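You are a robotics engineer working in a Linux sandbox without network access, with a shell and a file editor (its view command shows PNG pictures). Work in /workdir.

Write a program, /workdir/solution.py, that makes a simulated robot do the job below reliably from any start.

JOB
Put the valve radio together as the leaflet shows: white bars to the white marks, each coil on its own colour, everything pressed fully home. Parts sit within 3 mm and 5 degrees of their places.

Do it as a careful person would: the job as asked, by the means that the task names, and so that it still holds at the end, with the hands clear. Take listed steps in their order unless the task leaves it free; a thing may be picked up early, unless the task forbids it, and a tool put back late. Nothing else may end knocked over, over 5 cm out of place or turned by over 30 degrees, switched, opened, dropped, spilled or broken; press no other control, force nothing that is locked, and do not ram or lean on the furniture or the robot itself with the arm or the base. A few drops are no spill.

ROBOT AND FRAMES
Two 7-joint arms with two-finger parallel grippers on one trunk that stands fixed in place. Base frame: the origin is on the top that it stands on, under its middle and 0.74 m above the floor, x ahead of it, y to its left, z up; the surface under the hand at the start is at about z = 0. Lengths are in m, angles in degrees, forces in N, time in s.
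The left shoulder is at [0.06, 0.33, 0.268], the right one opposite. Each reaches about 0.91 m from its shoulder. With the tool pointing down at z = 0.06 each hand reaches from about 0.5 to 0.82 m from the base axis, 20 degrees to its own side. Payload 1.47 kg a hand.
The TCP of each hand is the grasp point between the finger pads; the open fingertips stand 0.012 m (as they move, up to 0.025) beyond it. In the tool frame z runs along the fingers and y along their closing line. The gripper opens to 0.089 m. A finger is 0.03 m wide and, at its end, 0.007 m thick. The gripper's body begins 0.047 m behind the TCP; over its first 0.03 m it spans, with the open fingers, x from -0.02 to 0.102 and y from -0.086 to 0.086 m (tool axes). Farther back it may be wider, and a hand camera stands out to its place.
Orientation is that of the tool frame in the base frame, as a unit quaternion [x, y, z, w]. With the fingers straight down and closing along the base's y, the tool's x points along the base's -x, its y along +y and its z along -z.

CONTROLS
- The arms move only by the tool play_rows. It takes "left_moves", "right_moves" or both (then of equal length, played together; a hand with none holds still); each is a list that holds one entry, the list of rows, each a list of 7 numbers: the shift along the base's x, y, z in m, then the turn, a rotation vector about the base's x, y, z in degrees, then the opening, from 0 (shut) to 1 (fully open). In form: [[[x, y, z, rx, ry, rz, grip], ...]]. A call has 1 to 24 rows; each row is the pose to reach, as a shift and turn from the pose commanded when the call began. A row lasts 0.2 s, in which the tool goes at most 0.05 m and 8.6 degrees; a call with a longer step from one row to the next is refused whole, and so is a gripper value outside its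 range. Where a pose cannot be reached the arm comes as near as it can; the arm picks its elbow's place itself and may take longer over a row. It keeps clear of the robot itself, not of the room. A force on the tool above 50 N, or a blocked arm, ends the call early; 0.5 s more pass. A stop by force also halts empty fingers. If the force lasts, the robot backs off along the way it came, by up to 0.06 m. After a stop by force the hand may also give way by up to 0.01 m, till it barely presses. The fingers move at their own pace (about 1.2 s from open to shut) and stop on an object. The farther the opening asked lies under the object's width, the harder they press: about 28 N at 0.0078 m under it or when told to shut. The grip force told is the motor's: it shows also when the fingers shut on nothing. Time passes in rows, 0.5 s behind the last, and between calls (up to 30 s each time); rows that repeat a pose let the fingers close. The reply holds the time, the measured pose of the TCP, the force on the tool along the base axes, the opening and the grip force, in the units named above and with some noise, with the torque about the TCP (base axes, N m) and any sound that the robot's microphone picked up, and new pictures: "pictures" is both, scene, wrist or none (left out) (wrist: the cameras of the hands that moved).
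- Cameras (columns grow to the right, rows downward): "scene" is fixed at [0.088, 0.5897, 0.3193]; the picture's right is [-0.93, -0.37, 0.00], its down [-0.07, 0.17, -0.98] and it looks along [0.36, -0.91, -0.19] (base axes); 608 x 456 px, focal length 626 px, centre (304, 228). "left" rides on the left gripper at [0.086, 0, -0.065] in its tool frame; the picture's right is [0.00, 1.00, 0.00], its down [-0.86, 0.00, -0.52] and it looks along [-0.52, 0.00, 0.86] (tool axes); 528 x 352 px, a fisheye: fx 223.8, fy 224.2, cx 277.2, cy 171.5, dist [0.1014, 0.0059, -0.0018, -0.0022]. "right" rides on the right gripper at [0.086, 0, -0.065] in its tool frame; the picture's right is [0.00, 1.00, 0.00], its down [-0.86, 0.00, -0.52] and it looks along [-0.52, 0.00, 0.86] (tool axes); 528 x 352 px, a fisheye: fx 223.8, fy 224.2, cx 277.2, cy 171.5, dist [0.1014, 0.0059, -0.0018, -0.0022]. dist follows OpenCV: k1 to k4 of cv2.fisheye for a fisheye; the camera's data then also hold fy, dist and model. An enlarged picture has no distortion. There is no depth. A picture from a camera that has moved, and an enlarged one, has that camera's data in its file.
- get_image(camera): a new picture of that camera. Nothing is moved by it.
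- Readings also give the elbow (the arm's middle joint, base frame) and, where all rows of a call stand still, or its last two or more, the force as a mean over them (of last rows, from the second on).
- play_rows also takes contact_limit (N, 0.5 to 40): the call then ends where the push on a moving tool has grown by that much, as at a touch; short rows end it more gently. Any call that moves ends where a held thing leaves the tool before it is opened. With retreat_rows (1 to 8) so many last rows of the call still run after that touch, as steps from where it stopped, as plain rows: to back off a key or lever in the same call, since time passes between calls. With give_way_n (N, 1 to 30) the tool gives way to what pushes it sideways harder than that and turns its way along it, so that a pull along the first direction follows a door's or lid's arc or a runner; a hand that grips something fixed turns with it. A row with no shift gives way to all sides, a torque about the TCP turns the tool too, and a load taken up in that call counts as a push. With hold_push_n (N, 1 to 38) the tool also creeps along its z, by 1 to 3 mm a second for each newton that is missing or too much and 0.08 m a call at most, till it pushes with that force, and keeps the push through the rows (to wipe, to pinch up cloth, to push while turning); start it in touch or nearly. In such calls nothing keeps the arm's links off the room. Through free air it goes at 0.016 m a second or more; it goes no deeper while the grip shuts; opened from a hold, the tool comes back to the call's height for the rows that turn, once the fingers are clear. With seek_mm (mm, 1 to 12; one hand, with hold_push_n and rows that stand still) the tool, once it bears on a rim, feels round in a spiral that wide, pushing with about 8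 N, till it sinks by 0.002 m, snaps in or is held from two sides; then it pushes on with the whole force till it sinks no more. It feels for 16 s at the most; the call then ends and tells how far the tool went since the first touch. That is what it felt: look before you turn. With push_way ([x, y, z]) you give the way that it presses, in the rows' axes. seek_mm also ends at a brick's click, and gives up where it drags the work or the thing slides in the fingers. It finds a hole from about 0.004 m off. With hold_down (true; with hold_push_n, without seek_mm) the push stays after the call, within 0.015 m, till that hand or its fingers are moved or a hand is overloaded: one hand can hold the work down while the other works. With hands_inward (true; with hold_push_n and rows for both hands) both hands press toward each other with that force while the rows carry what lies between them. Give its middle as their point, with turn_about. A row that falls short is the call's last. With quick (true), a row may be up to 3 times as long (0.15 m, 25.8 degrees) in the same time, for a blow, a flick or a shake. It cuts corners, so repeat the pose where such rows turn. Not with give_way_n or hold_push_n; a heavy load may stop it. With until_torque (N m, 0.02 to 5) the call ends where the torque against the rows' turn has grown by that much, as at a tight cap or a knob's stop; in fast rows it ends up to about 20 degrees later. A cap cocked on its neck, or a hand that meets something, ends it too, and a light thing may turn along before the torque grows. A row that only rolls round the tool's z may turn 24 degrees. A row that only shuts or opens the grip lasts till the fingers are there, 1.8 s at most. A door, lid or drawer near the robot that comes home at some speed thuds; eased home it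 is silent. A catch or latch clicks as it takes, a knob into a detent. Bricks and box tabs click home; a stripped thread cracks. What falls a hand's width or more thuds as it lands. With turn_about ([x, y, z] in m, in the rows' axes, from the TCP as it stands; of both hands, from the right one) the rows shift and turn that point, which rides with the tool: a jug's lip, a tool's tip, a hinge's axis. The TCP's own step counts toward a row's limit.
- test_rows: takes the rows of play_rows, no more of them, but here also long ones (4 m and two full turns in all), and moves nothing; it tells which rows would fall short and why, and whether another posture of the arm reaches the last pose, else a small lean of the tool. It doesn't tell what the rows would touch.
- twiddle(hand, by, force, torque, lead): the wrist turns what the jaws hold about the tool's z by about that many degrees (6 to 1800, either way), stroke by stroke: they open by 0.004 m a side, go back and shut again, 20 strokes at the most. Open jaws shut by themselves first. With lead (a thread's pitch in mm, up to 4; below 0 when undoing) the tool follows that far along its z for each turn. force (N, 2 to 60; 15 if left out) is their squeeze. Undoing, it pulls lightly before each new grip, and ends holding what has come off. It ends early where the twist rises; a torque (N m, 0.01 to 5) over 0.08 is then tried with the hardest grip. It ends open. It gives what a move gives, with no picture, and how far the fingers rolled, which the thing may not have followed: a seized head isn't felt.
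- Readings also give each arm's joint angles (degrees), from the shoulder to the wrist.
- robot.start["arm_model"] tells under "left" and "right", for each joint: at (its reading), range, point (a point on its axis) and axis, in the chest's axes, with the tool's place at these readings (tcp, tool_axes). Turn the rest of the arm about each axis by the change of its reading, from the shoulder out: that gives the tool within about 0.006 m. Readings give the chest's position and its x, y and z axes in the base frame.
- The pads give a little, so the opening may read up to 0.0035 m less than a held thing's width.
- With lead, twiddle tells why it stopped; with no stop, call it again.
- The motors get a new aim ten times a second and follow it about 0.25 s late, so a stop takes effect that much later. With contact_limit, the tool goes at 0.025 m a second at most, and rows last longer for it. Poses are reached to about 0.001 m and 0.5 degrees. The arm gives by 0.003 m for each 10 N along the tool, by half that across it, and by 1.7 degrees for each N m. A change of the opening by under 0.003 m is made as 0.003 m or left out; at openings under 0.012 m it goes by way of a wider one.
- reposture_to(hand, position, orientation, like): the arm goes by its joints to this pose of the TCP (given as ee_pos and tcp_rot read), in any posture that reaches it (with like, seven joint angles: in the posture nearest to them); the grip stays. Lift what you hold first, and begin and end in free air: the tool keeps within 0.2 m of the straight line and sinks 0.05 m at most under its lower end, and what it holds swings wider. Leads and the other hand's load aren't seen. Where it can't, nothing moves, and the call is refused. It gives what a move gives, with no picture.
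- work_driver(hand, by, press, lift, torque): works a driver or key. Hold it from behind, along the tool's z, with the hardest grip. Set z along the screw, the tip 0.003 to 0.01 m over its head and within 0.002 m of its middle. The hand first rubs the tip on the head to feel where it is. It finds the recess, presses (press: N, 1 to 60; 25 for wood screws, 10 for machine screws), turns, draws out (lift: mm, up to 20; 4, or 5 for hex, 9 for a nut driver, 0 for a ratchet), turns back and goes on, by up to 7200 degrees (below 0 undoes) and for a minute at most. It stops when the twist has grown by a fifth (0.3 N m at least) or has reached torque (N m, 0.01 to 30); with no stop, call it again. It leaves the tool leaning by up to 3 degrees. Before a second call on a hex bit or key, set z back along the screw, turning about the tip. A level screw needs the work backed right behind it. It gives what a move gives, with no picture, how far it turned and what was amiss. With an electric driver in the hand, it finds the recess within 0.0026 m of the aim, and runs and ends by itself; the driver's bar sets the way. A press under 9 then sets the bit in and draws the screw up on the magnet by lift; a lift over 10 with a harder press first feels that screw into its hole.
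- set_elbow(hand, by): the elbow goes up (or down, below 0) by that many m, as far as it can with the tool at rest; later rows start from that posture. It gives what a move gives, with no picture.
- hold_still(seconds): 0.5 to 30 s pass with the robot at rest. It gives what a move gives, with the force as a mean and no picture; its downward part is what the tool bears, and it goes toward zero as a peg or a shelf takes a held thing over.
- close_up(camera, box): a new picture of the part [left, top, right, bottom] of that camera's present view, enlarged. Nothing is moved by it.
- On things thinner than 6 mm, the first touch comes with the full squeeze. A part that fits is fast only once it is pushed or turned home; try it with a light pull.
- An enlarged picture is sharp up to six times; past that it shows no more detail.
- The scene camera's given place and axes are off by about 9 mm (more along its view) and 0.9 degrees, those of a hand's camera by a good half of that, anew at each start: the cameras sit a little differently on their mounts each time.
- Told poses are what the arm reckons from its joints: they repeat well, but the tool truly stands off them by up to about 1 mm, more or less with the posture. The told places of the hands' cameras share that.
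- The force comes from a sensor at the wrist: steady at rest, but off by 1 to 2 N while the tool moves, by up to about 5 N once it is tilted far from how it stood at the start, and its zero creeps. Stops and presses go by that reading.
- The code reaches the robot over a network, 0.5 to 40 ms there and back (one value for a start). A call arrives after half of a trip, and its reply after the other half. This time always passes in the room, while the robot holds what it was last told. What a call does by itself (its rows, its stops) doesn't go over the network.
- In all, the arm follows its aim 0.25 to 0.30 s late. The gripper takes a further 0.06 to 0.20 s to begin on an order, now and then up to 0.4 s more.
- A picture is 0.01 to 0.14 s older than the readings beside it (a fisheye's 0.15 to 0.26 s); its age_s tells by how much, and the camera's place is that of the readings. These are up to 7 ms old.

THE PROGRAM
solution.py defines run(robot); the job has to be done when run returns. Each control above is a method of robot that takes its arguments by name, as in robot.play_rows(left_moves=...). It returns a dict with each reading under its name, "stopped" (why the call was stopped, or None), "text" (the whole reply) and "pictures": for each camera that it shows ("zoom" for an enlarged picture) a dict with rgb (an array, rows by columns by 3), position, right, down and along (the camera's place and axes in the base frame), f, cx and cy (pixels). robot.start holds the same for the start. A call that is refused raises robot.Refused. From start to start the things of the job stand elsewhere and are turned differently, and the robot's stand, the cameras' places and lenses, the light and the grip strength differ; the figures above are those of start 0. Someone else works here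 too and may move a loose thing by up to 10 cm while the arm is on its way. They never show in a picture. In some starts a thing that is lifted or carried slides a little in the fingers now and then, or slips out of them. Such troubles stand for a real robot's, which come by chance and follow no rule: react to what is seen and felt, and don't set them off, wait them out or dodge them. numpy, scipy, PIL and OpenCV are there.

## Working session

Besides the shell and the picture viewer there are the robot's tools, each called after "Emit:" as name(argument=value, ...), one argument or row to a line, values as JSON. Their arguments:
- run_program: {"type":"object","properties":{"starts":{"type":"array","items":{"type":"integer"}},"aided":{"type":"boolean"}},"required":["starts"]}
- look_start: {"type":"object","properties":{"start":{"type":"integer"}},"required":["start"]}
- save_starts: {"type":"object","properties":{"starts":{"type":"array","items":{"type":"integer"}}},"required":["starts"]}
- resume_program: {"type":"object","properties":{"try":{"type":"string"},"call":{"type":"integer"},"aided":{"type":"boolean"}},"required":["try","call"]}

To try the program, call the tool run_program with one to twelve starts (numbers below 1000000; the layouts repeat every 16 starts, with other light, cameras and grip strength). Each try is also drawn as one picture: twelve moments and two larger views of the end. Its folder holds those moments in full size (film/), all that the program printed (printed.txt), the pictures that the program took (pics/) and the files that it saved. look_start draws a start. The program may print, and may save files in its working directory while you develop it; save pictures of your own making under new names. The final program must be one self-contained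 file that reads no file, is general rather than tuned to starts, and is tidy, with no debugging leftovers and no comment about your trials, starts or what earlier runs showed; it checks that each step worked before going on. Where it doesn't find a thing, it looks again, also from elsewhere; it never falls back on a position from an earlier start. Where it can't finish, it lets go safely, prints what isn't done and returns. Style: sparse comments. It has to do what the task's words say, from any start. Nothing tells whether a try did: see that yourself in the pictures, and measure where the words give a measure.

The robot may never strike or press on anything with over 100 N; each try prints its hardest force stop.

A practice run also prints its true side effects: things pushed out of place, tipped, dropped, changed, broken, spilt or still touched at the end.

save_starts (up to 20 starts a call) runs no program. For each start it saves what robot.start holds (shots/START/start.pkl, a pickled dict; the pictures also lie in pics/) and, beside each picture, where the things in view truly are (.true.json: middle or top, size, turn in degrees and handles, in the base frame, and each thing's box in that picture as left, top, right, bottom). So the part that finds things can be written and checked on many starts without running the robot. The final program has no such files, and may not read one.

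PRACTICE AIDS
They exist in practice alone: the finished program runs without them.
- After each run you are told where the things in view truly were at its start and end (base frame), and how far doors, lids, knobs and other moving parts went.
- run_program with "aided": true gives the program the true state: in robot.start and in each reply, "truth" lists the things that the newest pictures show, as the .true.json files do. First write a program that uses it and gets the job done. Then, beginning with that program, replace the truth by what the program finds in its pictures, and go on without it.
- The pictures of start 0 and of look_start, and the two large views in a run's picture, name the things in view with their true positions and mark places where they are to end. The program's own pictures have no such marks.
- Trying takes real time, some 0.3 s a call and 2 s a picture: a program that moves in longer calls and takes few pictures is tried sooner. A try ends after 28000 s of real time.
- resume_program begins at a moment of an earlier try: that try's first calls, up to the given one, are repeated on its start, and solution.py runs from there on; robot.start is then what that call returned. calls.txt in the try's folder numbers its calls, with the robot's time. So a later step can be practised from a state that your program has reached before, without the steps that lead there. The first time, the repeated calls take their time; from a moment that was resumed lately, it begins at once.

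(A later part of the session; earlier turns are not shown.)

```bash
cd /workdir && grep -v '  jump' runs/014_start0/log.txt | cut -c1-190
```

```text
chassis match 0.8095837235450745
wall -480.00000000000006 leaflet 0.5651329318819585 [ 516.31 -129.18    0.  ]
calib [28, 28, 28, 28, 28] [ 3.08 -4.17 -0.32  0.33 -0.03 -0.21] [323.15 -64.52   0.28] [ 0.12 -0.02  0.2 ] 0.21928840718999254 [0.16 0.02]
wall -478.0 leaflet 0.7699796528395745 [ 509.61 -183.03    0.28]
rack 0.4039101143677584 [ 312.   -357.29    0.28] -2.2469975485339133
small valve [0.55, 0.61, 0.6]
big valve [0.56]
red coil [0.73]
green coil [0.75]
can []
crystal [0.76]
plug [0.71]
black knob []
cream knob []
can [(0.61, array([ 416., -367.])), (0.61, array([ 497., -447.])), (0.1, array([ 489., -395.]))]
black knob [(0.69, array([ 411., -301.])), (0.18, array([ 411., -238.])), (0.14, array([ 467., -204.]))]
cream knob [(0.62, array([ 462., -204.])), (0.58, array([ 414., -235.])), (0.12, array([ 571., -526.]))]
small valve plan -50 -50 0 cost 1 tight 0 0 stops 0 1 lift 170 [ -25.  -34.    1.  144.    1.   70. -152.]
 locate [-0.33  0.62  0.  ] [ 338.63 -451.75   20.28] -2.2 q0.46 p0.06 bar None TRUTH small valve [ 339. -452.   55.] yaw 88.0 tilt 0
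 locate [-0.17 -0.57  0.  ] [ 338.46 -452.32   20.28] -2.2 q0.49 p0.14 bar None TRUTH small valve [ 339. -452.   55.] yaw 88.0 tilt 0
 gripped 32.4 (array([-0.76,  0.52,  0.02]), array([-0.05, -0.1 ,  0.04]))
 in hand [-0.36  0.09 -0.  ] [0. 0. 0.] q0.53 bar None at [ 338.1  -452.22   20.28] -2.2 TRUTH small valve [ 338. -453.   55.] yaw 88.0 tilt 0
 in hand [ 0.48 -0.78  0.52] [-1.1  -0.92 -0.  ] q0.61 bar None at [ 338.56 -453.01   20.8 ] -2.2 TRUTH small valve [ 338. -453.   55.] yaw 88.0 tilt 0
 in hand [-0.12  0.13  0.03] [-0.13 -0.11 -0.  ] q0.63 bar 1.5 at [379.37  36.3  190.12] -0.2 TRUTH small valve [379.  37. 224.] yaw 93.0 tilt 0
 in hand [-0.1   0.2   0.16] [-0.13 -0.11 -0.  ] q0.58 bar 1.0 at [378.69  36.17  81.35] -0.2 TRUTH small valve [379.  36. 115.] yaw 93.0 tilt 0
 chassis [-0.36  0.11  0.  ] q0.53 9 [-0.34  0.    0.  ]
   push [-0.22 -0.84 11.27] [0.4 0.  0.1] 0
   push [ 0.58  0.36 11.17] [1.  0.  2.6] -41
   push [ 0.88  0.56 10.97] [-0.1 -1.1  7.9] -70
   push [0.78 0.26 8.87] [-0.4  0.1  6.6] -40
   push [0.58 0.36 5.97] [0.2 0.9 4.9] 100
   push [0.48 0.76 5.97] [-0.3 -0.1  8.1] -370
   push [0.48 0.46 5.27] [-0.5 -0.6 10.4] 200
   push [0.68 0.36 4.97] [-0.9 -0.6 10.6] -480
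 in hand [ 1.44 -1.37  0.99] [-1.74 -1.46 -0.  ] q0.51 bar 10.5 at [380.45  36.98  52.52] -2.0 TRUTH small valve [378.  38.  85.] yaw 91.0 tilt 1
   push [-0.32 -0.05  5.2 ] [-0.5  0.   0.9] 0
   push [0.18 0.35 5.2 ] [-0.3 -0.2  3.7] 0
   push [0.18 1.25 5.2 ] [-0.4  0.   6.6] 0
   push [0.28 1.35 4.7 ] [-0.3 -0.2  8.9] 0
   push [1.18 1.45 4.3 ] [-0.3 -0.3 11.1] 0
   push [1.28 1.35 3.9 ] [-0.5 -0.2 13.3] 0
   push [0.98 0.95 3.5 ] [-0.3 -0.3 14.6] 0
  HEARD 82 snap
   push [ 0.08  0.45 -1.  ] [ 0.5  0.1 12.2] 0
 DONE snap [-0.16 -0.3  -0.65] q0.38 bar None TRUTH small valve [377.  38.  80.] yaw 90.0 tilt 1
small valve plan -50 -50 5 cost 3 tight 0 0 stops 0 0 lift 170 [  -7.  -34.   -6.  143.   -0.   75. -140.]
 locate [-0.32  0.1   0.  ] [ 341.14 -391.88   20.28] -2.2 q0.52 p0.04 bar 1.0 TRUTH small valve [ 341. -392.   55.] yaw 88.0 tilt 0
 locate [ 0.   -0.32  0.  ] [ 341.14 -392.2    20.28] -2.2 q0.49 p0.09 bar None TRUTH small valve [ 341. -392.   55.] yaw 88.0 tilt 0
 gripped 32.4 (array([-0.63,  0.06,  0.27]), array([ 0.07, -0.06, -0.02]))
 in hand [-0.07 -0.12 -0.  ] [-0. -0. -0.] q0.53 bar None at [ 341.06 -392.32   20.27] -2.2 TRUTH small valve [ 341. -393.   55.] yaw 88.0 tilt 0
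 in hand [ 0.26 -0.46  0.13] [-0.9  -0.75 -0.  ] q0.64 bar None at [ 341.31 -392.79   20.4 ] -2.2 TRUTH small valve [ 341. -393.   55.] yaw 88.0 tilt 0
 in hand [ 0.09 -0.17  0.19] [-0.21 -0.18 -0.  ] q0.63 bar 1.0 at [378.93 -28.33 190.19] 0.1 TRUTH small valve [378. -28. 224.] yaw 90.0 tilt 0
 in hand [-0.29  0.09  0.2 ] [-0.14 -0.11 -0.  ] q0.63 bar 0.0 at [379.35 -28.17  80.6 ] 0.1 TRUTH small valve [379. -28. 115.] yaw 90.0 tilt 0
 chassis [-0.16  0.21  0.  ] q0.66 9 [-0.12  0.18  0.  ]
   push [ 0.16 -0.46 10.71] [-0.9 -0.1  1.1] -21
   push [ 0.26 -0.36 10.11] [-1.4 -0.9  3.9] -12
   push [ 0.26 -0.36  9.31] [-2.  -1.5  5.2] -13
   push [ 0.16 -0.46  6.61] [-0.4 -0.8  4.1] -11
   push [-0.04 -0.56  5.91] [-1.3 -1.6  7.2] -12
   push [ 0.06 -0.46  5.41] [-2.  -2.2  9.9] -13
   push [-0.24 -0.16  5.01] [-1.5 -2.3 11.9] -11
   push [-0.34 -0.26  4.91] [-1.6 -2.4 12.4] 19
 in hand [-0.04  0.19  0.13] [-0.24 -0.2  -0.  ] q0.66 bar None at [377.91 -27.98  51.05] -0.1 TRUTH small valve [377. -28.  85.] yaw 90.0 tilt 1
   push [ 0.73 -0.54  4.63] [0.2 0.2 1. ] 0
   push [0.93 0.16 4.73] [ 0.6 -0.1  3.8] 0
   push [1.03 0.76 4.63] [ 0.2 -0.3  7. ] 0
   push [1.33 0.96 4.53] [ 0.3 -0.4 10.1] 0
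   push [1.23 1.46 4.23] [-0.1 -0.3 12.9] 0
   push [1.73 1.26 3.83] [ 0.1 -0.4 14.7] 0
  HEARD 136 snap
   push [ 0.73  0.36 -0.47] [ 0.4 -0.1 12.1] 0
 DONE snap [-0.63 -0.44  0.64] q0.35 bar None TRUTH small valve [377. -29.  80.] yaw 90.0 tilt 2
small valve plan -50 -50 0 cost 1 tight 0 0 stops 1 0 lift 170 [  11.  -36.    1.  145.    1.   71. -116.]
 locate [-0.32 -0.03  0.  ] [ 346.22 -265.98   20.28] -2.2 q0.51 p0.04 bar None TRUTH small valve [ 346. -267.   55.] yaw 88.0 tilt 0
 locate [-0.09 -0.06  0.  ] [ 346.14 -266.05   20.28] -2.2 q0.50 p0.11 bar 1.5 TRUTH small valve [ 346. -267.   55.] yaw 88.0 tilt 0
 gripped 32.4 (array([-0.54,  0.05,  0.02]), array([ 0.2 ,  0.16, -0.11]))
 in hand [-1.02  0.26  0.  ] [ 0. -0. -0.] q0.48 bar -2.0 at [ 345.13 -265.75   20.28] -2.2 TRUTH small valve [ 346. -267.   55.] yaw 88.0 tilt 0
 in hand [ 0.88 -1.1   0.62] [-1.29 -1.08 -0.  ] q0.61 bar None at [ 345.97 -266.88   20.9 ] -2.2 TRUTH small valve [ 346. -267.   55.] yaw 88.0 tilt 0
 in hand [ 0.34 -0.04 -0.39] [-0.01 -0.01 -0.  ] q0.65 bar -0.5 at [378.65 -95.66 190.02] -0.2 TRUTH small valve [379. -95. 224.] yaw 90.0 tilt 0
 in hand [0.04 0.34 0.43] [-0.15 -0.12 -0.  ] q0.62 bar -0.5 at [378.14 -94.06  80.93] -0.2 TRUTH small valve [378. -94. 114.] yaw 90.0 tilt 0
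 chassis [-0.19  0.   -0.  ] q0.69 10 [-0.13 -0.13 -0.  ]
   push [-0.28  0.   10.85] [-0.2 -0.1  1.7] -10
   push [-0.08  0.1   9.95] [-1.1 -0.6  4.3] -1
   push [-0.08 -0.1   9.15] [-1.8 -1.   6.7] -11
   push [-0.48 -0.2   6.45] [-1.  -0.9  5.7] -1
   push [-0.18 -0.1   5.95] [-1.4 -1.5  8. ] 9
   push [-0.08  0.    5.55] [-2.4 -2.2 10.3] -2
   push [ 0.12 -0.1   5.15] [-1.2 -2.  11.7] -2
   push [ 0.22 -0.3   5.05] [-2.  -1.1 11.8] -22
   push [ 0.12 -0.4   4.95] [-1.6 -0.9 13.1] -22
 in hand [-0.25  0.78 -0.24] [0.45 0.38 0.  ] q0.64 bar 2.5 at [378.31 -94.05  50.85] -0.2 TRUTH small valve [378. -95.  85.] yaw 90.0 tilt 1
   push [1.01 0.36 4.67] [0.2 0.2 1. ] 0
   push [1.31 0.76 4.77] [-0.1 -0.2  4.2] 0
   push [1.01 0.86 4.77] [-0.3 -0.2  7.1] 0
   push [1.91 0.56 4.57] [-0.3 -0.1 10.2] 0
   push [1.61 1.36 4.47] [-0.3  0.2 12.8] 0
   push [1.21 1.16 3.97] [-0.4  0.1 14.3] 0
   push [1.61 1.46 3.17] [-0.3 -0.3 17.4] 0
  HEARD 194 snap
 DONE snap [-0.08  0.    0.96] q0.47 bar None TRUTH small valve [378. -94.  80.] yaw 90.0 tilt 0
big valve plan -30 -30 0 cost 1 tight 0 0 stops 0 0 lift 170 [  -1.  -39.    1.  145.    1.   74. -148.]
 locate [-0.14  0.16  0.  ] [ 343.71 -327.74   20.28] -2.2 q0.42 p0.37 bar 0.0 TRUTH valve block [ 311. -358.   10.] yaw -92.0 tilt 0
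 locate [ 0.1  -0.32  0.  ] [ 343.81 -328.06   20.28] -2.2 q0.41 p0.59 bar -0.5 TRUTH valve block [ 311. -358.   10.] yaw -92.0 tilt 0
 gripped 41.2 (array([-0.21, -0.24,  0.22]), array([-0.03, -0.11,  0.2 ]))
 in hand [ 0.18 -0.23  0.  ] [-0.  0.  0.] q0.51 bar 0.0 at [ 343.98 -328.3    20.28] -2.2 TRUTH big valve [ 344. -328.   68.] yaw 88.0 tilt 0
 in hand [ 2.05 -1.21  0.62] [-1.32 -2.3  -0.  ] q0.60 bar 1.0 at [ 345.98 -329.59   20.9 ] -2.2 TRUTH big valve [ 344. -328.   68.] yaw 88.0 tilt 0
 in hand [-2.02  0.86 -0.17] [0.67 1.16 0.  ] q0.64 bar 0.5 at [ 378.79 -164.06  190.33] -0.2 TRUTH big valve [ 378. -164.  237.] yaw 90.0 tilt 0
 in hand [ 1.58 -1.2   0.77] [-0.67 -1.18 -0.  ] q0.61 bar 1.0 at [ 382.04 -166.11   81.86] -0.2 TRUTH big valve [ 378. -164.  128.] yaw 90.0 tilt 0
 SLID [-1.93 -0.25 -0.86] [-0.   -1.36 -0.  ]
 chassis [ 0.12 -0.24 -0.  ] q0.69 7 [ 0.27 -0.42 -0.  ]
   push [ 0.79  0.13 11.26] [ 0.3 -0.4  2.1] 0
   push [ 0.49  0.03 10.86] [ 0.4 -0.2  3.8] 0
   push [0.69 0.23 9.76] [-0.6 -0.8  6.4] 0
   push [0.59 0.13 7.26] [-0.4 -0.6  5.6] 0
   push [0.69 0.13 6.76] [-1.1 -0.9  8.3] 0
   push [ 0.69 -0.17  6.46] [-0.7 -0.9  9.5] 10
   push [ 0.79 -0.17  6.06] [-1.3 -1.2 11.4] 10
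   push [ 0.49 -0.07  5.76] [-0.8 -1.2 13.1] 0
 in hand [-1.42  1.09 -1.3 ] [0.38 0.67 0.  ] q0.65 bar -0.5 at [ 378.08 -163.86   50.6 ] -0.2 TRUTH big valve [ 377. -164.   98.] yaw 90.0 tilt 1
   push [ 1.16 -0.04  4.81] [-0.1  0.   0.9] 0
   push [1.56 0.26 4.81] [0.2 0.  4. ] 0
   push [1.56 0.66 4.71] [ 0.2 -0.3  7.3] 0
   push [1.76 1.06 4.61] [-0.2 -0.4 10.4] 0
   push [2.06 0.46 4.21] [-0.2 -0.4 12.9] 0
   push [1.46 0.76 3.91] [-0.1 -0.4 14.2] 0
   push [2.06 0.66 3.51] [-0.4 -0.2 17.2] 0
  HEARD 249 snap
 DONE snap [-0.2  -0.08 -0.74] q0.48 bar 0.5 TRUTH big valve [ 377. -164.   93.] yaw 90.0 tilt 1
red coil plan -40 -40 0 cost 1 tight 0 0 stops 1 0 lift 170 [   2.  -54.   -1.  155.   -1.   79. -136.]
 locate [-0.63  0.23  0.  ] [ 281.56 -325.26   20.28] -2.2 q0.67 p0.86 bar 1.0 TRUTH red coil [ 282. -326.   42.] yaw 88.0 tilt 0
 locate [-0.04 -0.35  0.  ] [ 281.53 -325.61   20.28] -2.2 q0.58 p0.73 bar 0.0 TRUTH red coil [ 282. -326.   42.] yaw 88.0 tilt 0
 gripped 29.6 (array([0.07, 0.21, 0.42]), array([ 0.07, -0.15, -0.21]))
 in hand [0.49 0.33 0.  ] [ 0.  0. -0.] q0.53 bar 0.5 at [ 282.03 -325.3    20.28] -2.2 TRUTH red coil [ 282. -326.   42.] yaw 87.0 tilt 0
 in hand [ 0.27 -0.41 -0.73] [0.1  0.12 0.  ] q0.63 bar 0.0 at [ 282.28 -325.72   19.55] -2.2 TRUTH red coil [ 282. -326.   42.] yaw 87.0 tilt 0
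 in hand [ 0.15 -0.1  -0.12] [-0.05 -0.06 -0.  ] q0.68 bar -1.0 at [324.13  29.99 189.13] -0.0 TRUTH red coil [324.  30. 211.] yaw 90.0 tilt 0
 in hand [ 0.1  -0.21  0.32] [-0.05 -0.06 -0.  ] q0.63 bar -0.5 at [324.08  29.97  84.77] -0.0 TRUTH red coil [324.  30. 107.] yaw 90.0 tilt 0
 chassis [-0.16 -0.14 -0.  ] q0.61 7 [-0.17 -0.12 -0.  ]
   push [-0.2  -0.1  10.51] [ 0.2 -0.2 -0.2] 50
   push [-0.1  -0.   10.61] [-1.4 -1.5  4.3] -70
   push [0.   0.4  9.71] [-1.8 -2.5  6.4] 61
   push [0.2  0.2  9.01] [-1.7 -1.3  7.8] -60
   push [-0.1  -0.1   8.31] [-0.9 -1.4  9.3] 70
   push [-0.4  -0.3   6.11] [-0.1  0.1  6.3] -160
   push [-0.1   0.5   5.91] [-1.6 -1.8 10.7] 411
   push [-0.2   0.4   5.61] [-1.7 -2.4 12.2] -218
   push [-0.4   0.1   5.51] [-1.9 -2.3 14.5] 402
 in hand [ 0.01 -0.35  0.08] [-0.09 -0.1  -0.  ] q0.69 bar 1.5 at [323.26  29.61  55.43] -0.7 TRUTH red coil [323.  30.  77.] yaw 89.0 tilt 1
   push [-0.41  1.03  4.93] [ 0.3 -0.3  1.3] 0
   push [-0.01  1.43  4.93] [-0.6  0.4  4.1] 0
   push [0.19 2.03 4.83] [-0.6 -0.5  7.3] 0
   push [0.79 2.53 4.73] [-0.1  0.2  9.9] 0
   push [0.49 2.43 4.63] [-0.5 -0.3 12.6] 0
   push [0.79 2.33 4.33] [-1.   0.  15.8] 0
   push [0.49 1.83 4.03] [-0.8  0.1 17.2] 0
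   push [0.59 1.53 3.63] [-1.6  0.4 20.2] 0
   push [0.69 1.93 3.13] [-1.2  0.3 23.2] 0
  HEARD 307 snap
   push [-0.31  1.43 -0.97] [-1.4  0.2 19.1] 0
 DONE snap [-0.03 -0.1  -0.29] q0.66 bar 1.0 TRUTH red coil [323.  30.  72.] yaw 90.0 tilt 0
green coil plan 10 10 0 cost 1 tight 0 0 stops 0 1 lift 170 [-28. -47.  -1. 152.  -0.  75. 144.]
 locate [-0.08 -0.96  0.  ] [ 277.09 -449.99   20.28] -2.2 q0.68 p0.82 bar -1.0 TRUTH green coil [ 277. -450.   42.] yaw 88.0 tilt 0
 locate [-0.4  -0.07  0.  ] [ 276.69 -450.06   20.28] -2.2 q0.57 p0.55 bar -1.0 TRUTH green coil [ 277. -450.   42.] yaw 88.0 tilt 0
 gripped 29.6 (array([0.01, 0.26, 0.52]), array([-0.11, -0.01,  0.04]))
 in hand [-0.2   0.56 -0.  ] [ 0.  0. -0.] q0.55 bar 0.5 at [ 276.51 -449.49   20.28] -2.2 TRUTH green coil [ 277. -450.   42.] yaw 88.0 tilt 0
 in hand [ 0.32 -0.05 -0.48] [-0.03  0.19 -0.  ] q0.60 bar 0.0 at [ 276.82 -449.55   19.79] -2.2 TRUTH green coil [ 277. -450.   42.] yaw 88.0 tilt 0
 in hand [ 0.92 -0.24 -0.3 ] [ 0.06 -0.35  0.  ] q0.56 bar -0.5 at [324.61 -46.57 188.99] -0.3 TRUTH green coil [324. -47. 211.] yaw 90.0 tilt 0
 in hand [ 0.8  -0.38 -0.17] [ 0.08 -0.43  0.  ] q0.56 bar -0.5 at [324.1  -46.51  84.12] -0.3 TRUTH green coil [323. -47. 106.] yaw 90.0 tilt 0
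 chassis [-0.08 -0.25 -0.  ] q0.59 2 [ 0.02 -0.24 -0.  ]
   push [ 0.05  0.29 11.46] [-0.1 -0.3  1.5] 30
   push [-0.05 -0.01 11.06] [0.1 1.1 3.1] 30
   push [0.05 0.39 9.66] [-1.6 -1.7  7.1] 40
   push [-0.45 -0.01  9.36] [-2.  -0.6  8.2] -71
   push [-0.15  0.19  8.86] [-1.9 -2.  11.5] 119
   push [-0.45 -0.41  6.76] [-0.5  0.1  7.6] -240
   push [-0.35  0.09  6.36] [-0.1 -1.2  9.7] 270
   push [-0.45 -0.01  6.16] [-2.6 -2.4 14.2] -320
 in hand [ 0.75 -0.34 -0.42] [ 0.02 -0.09  0.  ] q0.62 bar -0.5 at [324.08 -46.9   55.69] 1.2 TRUTH green coil [323. -47.  78.] yaw 91.0 tilt 1
   push [0.56 1.23 5.09] [-0.1  0.6 -0.1] 0
   push [0.56 1.33 5.09] [-1.1 -0.3  3.7] 0
   push [0.56 1.33 5.09] [-1.6  0.1  6.9] 0
   push [0.36 1.73 5.49] [-2.5 -0.4 10.9] 0
   push [-0.04  1.33  4.99] [-2.  -0.1 13.3] 0
   push [0.06 1.63 4.69] [-2.3 -0.6 15.5] 0
   push [0.06 2.03 4.29] [-2.9 -0.7 18.8] 0
   push [-0.04  1.93  3.79] [-3.5 -0.7 22.1] 0
   push [-0.24  1.43  3.49] [-2.7 -0.4 24.1] 0
   push [-0.14  1.33  3.19] [-3.9 -0.2 27.2] 0
  HEARD 367 snap
   push [-0.34  0.93 -0.71] [ 0.2  0.7 23.1] 0
 DONE snap [ 0.15 -0.62 -0.48] q0.62 bar -1.5 TRUTH green coil [323. -47.  72.] yaw 90.0 tilt 1
can plan 50 -180 0 cost 0 tight 0 0 stops 0 0 lift 190 [ -6. -23.   0. 135.   0.  68. 124.]
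 locate [ 0.4  -0.03  0.  ] [ 416.01 -367.2     0.28] 0.0 q0.65 p0.89 bar None TRUTH screening can [ 415. -368.   37.] yaw 90.0 tilt 0
 locate [ 0.12 -0.33  0.  ] [ 416.13 -367.53    0.28] 0.0 q0.54 p0.89 bar None TRUTH screening can [ 415. -368.   37.] yaw 90.0 tilt 0
 gripped 44.8 (array([0.07, 0.43, 0.22]), array([ 0.05, -0.1 , -0.2 ]))
 in hand [-0.06 -0.32 -0.  ] [0. 0. 0.] q0.49 bar None at [ 416.07 -367.85    0.28] 0.0 TRUTH screening can [ 416. -368.   37.] yaw 90.0 tilt 0
 in hand [ 1.11  1.51 -0.87] [ 0.48 -0.4   0.  ] q0.66 bar None at [ 417.18 -366.33   -0.59] -0.0 TRUTH screening can [ 416. -368.   37.] yaw 90.0 tilt 0
 in hand [ 0.04 -0.22 -0.45] [ 0.02 -0.02  0.  ] q0.68 bar None at [322.21  30.91 188.76] 130.0 TRUTH screening can [324.  30. 226.] yaw -140.0 tilt 0
 in hand [ 0.08 -0.08 -0.34] [ 0.03 -0.02  0.  ] q0.71 bar None at [321.97  30.65 135.97] 130.0 TRUTH screening can [324.  30. 173.] yaw -140.0 tilt 0
 chassis [-0.31  0.28  0.  ] q0.62 0 0
Traceback (most recent call last):
  File "solution.py", line 1194, in run
    try: _run(_Proxy(robot))
         ~~~~^^^^^^^^^^^^^^^
  File "solution.py", line 1153, in run
    Fitter(robot).work()
    ~~~~~~~~~~~~~~~~~~^^
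  File "solution.py", line 1141, in work
    self.install(loose[0], spot, shunned)
    ~~~~~~~~~~~~^^^^^^^^^^^^^^^^^^^^^^^^^
  File "solution.py", line 1099, in install
    self.touch_down(goal, 70 if kind is CAN else kind.stroke + 4)
    ~~~~~~~~~~~~~~~^^^^^^^^^^^^^^^^^^^^^^^^^^^^^^^^^^^^^^^^^^^^^^
  File "solution.py", line 1062, in touch_down
    arm.shift(-height * Z, 3, contact_limit=4)
    ~~~~~~~~~^^^^^^^^^^^^^^^^^^^^^^^^^^^^^^^^^
  File "solution.py", line 255, in shift
    return self.line(moved(self.aim, by), step, **options)
           ~~~~~~~~~^^^^^^^^^^^^^^^^^^^^^^^^^^^^^^^^^^^^^^
  File "solution.py", line 250, in line
    reply = self.robot.play_rows(right_moves=rows, **options)
  File "solution.py", line 1173, in g
    o = f(**k)
Refused: the rows must be a list of 1 to 24 entries

calls 397 real 634 cpu 87
```

```bash
cd /workdir && for s in 0 2; do grep -n -i 'above 50\|stopped\|force' runs/014_start$s/detail.txt | grep -v "contact_limit" | grep -i "stop\|ended\|50" | grep -v "\[\]$" | cut -c1-700 | head -8; done; sed -n '192,196p' runs/014_start0/detail.txt | cut -c1-700
```

```text
194:194 play_rows {'right_moves': ([-0.0005, -0.0005, -0.002, 0.0, 0.0, 0.0, 0.0], 2)} -> ee_pos=[0.3778, -0.0942, 0.1516] tcp_rot=[0.424, 0.906, 0.005, 0.002] contact_force=[-0.6, -0.6, 1.3] ft_torque=[0.05, -0.01, 0.0] width=0.0 joint angles=[32.7, -8.5, 3.8, 139.8, 0.8, 48.1, -93.8] 274.1 ['heard: snap', 'stops so far: 1, the hardest at 50 N', 'stopped in row 2 (right hand): the force on the tool passed its limit at 50 N (the readings are from after the stop); the commanded pose is now the measured one']
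195:195 play_rows {'right_moves': ([0.0001, 0.0003, 0.0256, -0.4211, 0.4509, -0.1522, 0.0], 4)} -> ee_pos=[0.3785, -0.0938, 0.1774] tcp_rot=[0.424, 0.906, 0.002, 0.0] contact_force=[-0.5, -0.4, 0.1] ft_torque=[0.06, -0.08, 0.0] width=0.0 joint angles=[32.6, -10.5, 3.7, 137.0, 1.0, 53.2, -94.1] 275.4 ['stops so far: 1, the hardest at 50 N']
196:196 play_rows {'right_moves': ([0.0, 0.0, 0.0, 0.0, 0.0, 0.0, 0.4989], 2)} -> ee_pos=[0.3785, -0.0938, 0.1773] tcp_rot=[0.424, 0.906, 0.002, 0.0] contact_force=[-0.5, -0.4, 0.0] ft_torque=[0.05, -0.08, -0.01] width=0.044 joint angles=[32.6, -10.5, 3.7, 137.0, 1.0, 53.2, -94.1] 277.2 ['stops so far: 1, the hardest at 50 N']
197:197 hold_still {'seconds': 0.5} -> ee_pos=[0.3785, -0.0938, 0.1772] tcp_rot=[0.424, 0.906, 0.002, 0.0] contact_force=[-0.4, -0.4, 0.2] ft_torque=[0.06, -0.06, -0.01] width=0.044 joint angles=[32.6, -10.5, 3.7, 137.0, 1.0, 53.2, -94.1] 278.2 ['stops so far: 1, the hardest at 50 N']
199:199 play_rows {'right_moves': ([0.0, 0.0, 0.0378, 0.0, 0.0, 0.0, 0.4989], 3)} -> ee_pos=[0.3782, -0.0936, 0.2148] tcp_rot=[0.424, 0.906, 0.002, -0.001] contact_force=[-0.1, -0.4, 0.0] ft_torque=[0.06, -0.01, -0.01] width=0.044 joint angles=[32.6, -13.3, 3.7, 133.3, 1.2, 59.8, -94.2] 279.7 ['stops so far: 1, the hardest at 50 N']
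200:200 play_rows {'right_moves': ([0.0, 0.0, 0.0, 0.0, 0.0, 0.0, 0.6067], 2)} -> ee_pos=[0.3782, -0.0936, 0.2147] tcp_rot=[0.424, 0.906, 0.002, -0.001] contact_force=[-0.3, -0.4, -0.1] ft_torque=[0.06, -0.05, -0.01] width=0.054 joint angles=[32.6, -13.3, 3.7, 133.2, 1.2, 59.8, -94.2] 283.2 ['stops so far: 1, the hardest at 50 N']
201:201 reposture_to {'hand': 'right', 'position': [0.344, -0.328, 0.263], 'like': [-0.853, -38.826, 1.01, 144.734, 0.658, 74.088, -148.0], 'orientation': [0.278, 0.961, -0.0, 0.0]} -> ee_pos=[0.3438, -0.3281, 0.2631] tcp_rot=[0.276, 0.961, 0.001, 0.0] contact_force=[0.0, -0.5, 0.3] ft_torque=[0.07, 0.0, 0.0] width=0.054 joint angles=[1.2, -38.8, -0.7, 144.7, -0.4, 74.1, -147.1] 285.0 ['stops so far: 1, the hardest at 50 N']
203:203 hold_still {'seconds': 0.5} -> ee_pos=[0.344, -0.3273, 0.2628] tcp_rot=[0.276, 0.961, 0.0, 0.001] contact_force=[-0.2, -0.4, 0.5] ft_torque=[0.07, -0.03, -0.01] width=0.054 joint angles=[1.3, -38.9, -0.6, 144.8, -0.4, 74.0, -146.9] 286.1 ['stops so far: 1, the hardest at 50 N']
139:139 play_rows {'right_moves': ([-0.0005, -0.0003, -0.002, 0.0, 0.0, 0.0, 0.0], 2)} -> ee_pos=[0.3778, -0.0277, 0.1515] tcp_rot=[0.442, 0.897, 0.004, -0.001] contact_force=[-0.1, 0.4, 1.4] ft_torque=[-0.11, 0.04, -0.01] width=0.0 joint angles=[76.3, -0.6, -32.7, 131.0, -0.1, 49.0, -83.9] 210.4 ['heard: snap', 'stops so far: 1, the hardest at 50 N', 'stopped in row 2 (right hand): the force on the tool passed its limit at 50 N (the readings are from after the stop); the commanded pose is now the measured one']
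140:140 play_rows {'right_moves': ([-0.0001, -0.0003, 0.0253, -0.4618, 0.0999, -0.0232, 0.0], 4)} -> ee_pos=[0.3783, -0.028, 0.177] tcp_rot=[0.442, 0.897, 0.0, 0.002] contact_force=[0.3, 0.5, 0.0] ft_torque=[-0.09, 0.03, -0.01] width=0.0 joint angles=[75.9, -2.9, -32.0, 128.6, -2.2, 53.8, -82.3] 211.8 ['stops so far: 1, the hardest at 50 N']
141:141 play_rows {'right_moves': ([0.0, 0.0, 0.0, 0.0, 0.0, 0.0, 0.5], 2)} -> ee_pos=[0.3782, -0.0282, 0.1767] tcp_rot=[0.442, 0.897, 0.0, 0.002] contact_force=[0.4, 0.5, 0.0] ft_torque=[-0.1, 0.05, -0.01] width=0.044 joint angles=[75.9, -2.9, -32.0, 128.6, -2.2, 53.8, -82.3] 213.6 ['stops so far: 1, the hardest at 50 N']
142:142 hold_still {'seconds': 0.5} -> ee_pos=[0.3782, -0.0282, 0.1767] tcp_rot=[0.442, 0.897, 0.0, 0.002] contact_force=[0.3, 0.6, 0.0] ft_torque=[-0.11, 0.04, 0.0] width=0.044 joint angles=[75.9, -2.9, -32.0, 128.6, -2.2, 53.8, -82.3] 214.6 ['stops so far: 1, the hardest at 50 N']
144:144 play_rows {'right_moves': ([0.0, 0.0, 0.0382, 0.0, 0.0, 0.0, 0.5], 3)} -> ee_pos=[0.3781, -0.0282, 0.2154] tcp_rot=[0.442, 0.897, 0.0, 0.002] contact_force=[0.2, 0.4, 0.0] ft_torque=[-0.09, 0.03, -0.01] width=0.044 joint angles=[75.4, -6.0, -30.9, 124.8, -3.8, 60.3, -81.0] 216.0 ['stops so far: 1, the hardest at 50 N']
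145:145 play_rows {'right_moves': ([0.0, 0.0, 0.0, 0.0, 0.0, 0.0, 0.5056], 2)} -> ee_pos=[0.3781, -0.0283, 0.2152] tcp_rot=[0.442, 0.897, 0.0, 0.002] contact_force=[0.3, 0.5, 0.1] ft_torque=[-0.1, 0.04, -0.01] width=0.044 joint angles=[75.4, -6.0, -30.9, 124.8, -3.8, 60.3, -81.0] 218.3 ['stops so far: 1, the hardest at 50 N']
146:146 reposture_to {'hand': 'right', 'position': [0.318, -0.057, 0.248], 'like': [44.919, -18.925, 1.516, 132.658, 0.537, 66.262, -70.0], 'orientation': [0.529, 0.849, -0.0, 0.0]} -> ee_pos=[0.3179, -0.0576, 0.2485] tcp_rot=[0.528, 0.849, 0.0, -0.001] contact_force=[0.0, 0.3, 0.0] ft_torque=[-0.08, 0.01, 0.0] width=0.044 joint angles=[44.0, -18.9, 2.2, 132.6, 0.9, 66.4, -70.4] 223.5 ['stops so far: 1, the hardest at 50 N']
147:147 reposture_to {'hand': 'right', 'position': [0.302, -0.261, 0.25], 'like': [17.034, -46.156, -0.892, 150.864, -0.665, 75.289, -112.0], 'orientation': [0.434, 0.901, -0.0, 0.0]} -> ee_pos=[0.3023, -0.2609, 0.2498] tcp_rot=[0.435, 0.9, 0.001, 0.0] contact_force=[0.5, 0.8, 0.2] ft_torque=[-0.15, 0.07, 0.0] width=0.044 joint angles=[16.6, -46.1, -0.6, 150.9, -0.4, 75.2, -112.1] 225.1 ['stops so far: 1, the hardest at 50 N']
192 play_rows {'right_moves': ([-0.0005, -0.0004, -0.002, 0.0, 0.0, 0.0, 0.0], 2)} -> ee_pos=[0.3791, -0.0927, 0.1562] tcp_rot=[0.425, 0.905, 0.007, 0.004] contact_force=[-0.8, -0.3, 14.3] ft_torque=[-0.01, -0.04, 0.0] width=0.0 joint angles=[32.7, -8.7, 3.8, 139.3, 0.8, 48.5, -93.7] 272.2 []
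193 play_rows {'right_moves': ([-0.0004, -0.0003, -0.002, 0.0, 0.0, 0.0, 0.0], 2)} -> ee_pos=[0.3795, -0.0924, 0.1554] tcp_rot=[0.425, 0.905, 0.008, 0.004] contact_force=[-0.7, -0.7, 17.4] ft_torque=[0.03, 0.0, 0.0] width=0.0 joint angles=[32.7, -8.7, 3.8, 139.4, 0.8, 48.2, -93.7] 273.1 []
194 play_rows {'right_moves': ([-0.0005, -0.0005, -0.002, 0.0, 0.0, 0.0, 0.0], 2)} -> ee_pos=[0.3778, -0.0942, 0.1516] tcp_rot=[0.424, 0.906, 0.005, 0.002] contact_force=[-0.6, -0.6, 1.3] ft_torque=[0.05, -0.01, 0.0] width=0.0 joint angles=[32.7, -8.5, 3.8, 139.8, 0.8, 48.1, -93.8] 274.1 ['heard: snap', 'stops so far: 1, the hardest at 50 N', 'stopped in row 2 (right hand): the force on the tool passed its limit at 50 N (the readings are from after the stop); the commanded pose is now the measured one']
195 play_rows {'right_moves': ([0.0001, 0.0003, 0.0256, -0.4211, 0.4509, -0.1522, 0.0], 4)} -> ee_pos=[0.3785, -0.0938, 0.1774] tcp_rot=[0.424, 0.906, 0.002, 0.0] contact_force=[-0.5, -0.4, 0.1] ft_torque=[0.06, -0.08, 0.0] width=0.0 joint angles=[32.6, -10.5, 3.7, 137.0, 1.0, 53.2, -94.1] 275.4 ['stops so far: 1, the hardest at 50 N']
196 play_rows {'right_moves': ([0.0, 0.0, 0.0, 0.0, 0.0, 0.0, 0.4989], 2)} -> ee_pos=[0.3785, -0.0938, 0.1773] tcp_rot=[0.424, 0.906, 0.002, 0.0] contact_force=[-0.5, -0.4, 0.0] ft_torque=[0.05, -0.08, -0.01] width=0.044 joint angles=[32.6, -10.5, 3.7, 137.0, 1.0, 53.2, -94.1] 277.2 ['stops so far: 1, the hardest at 50 N']
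```

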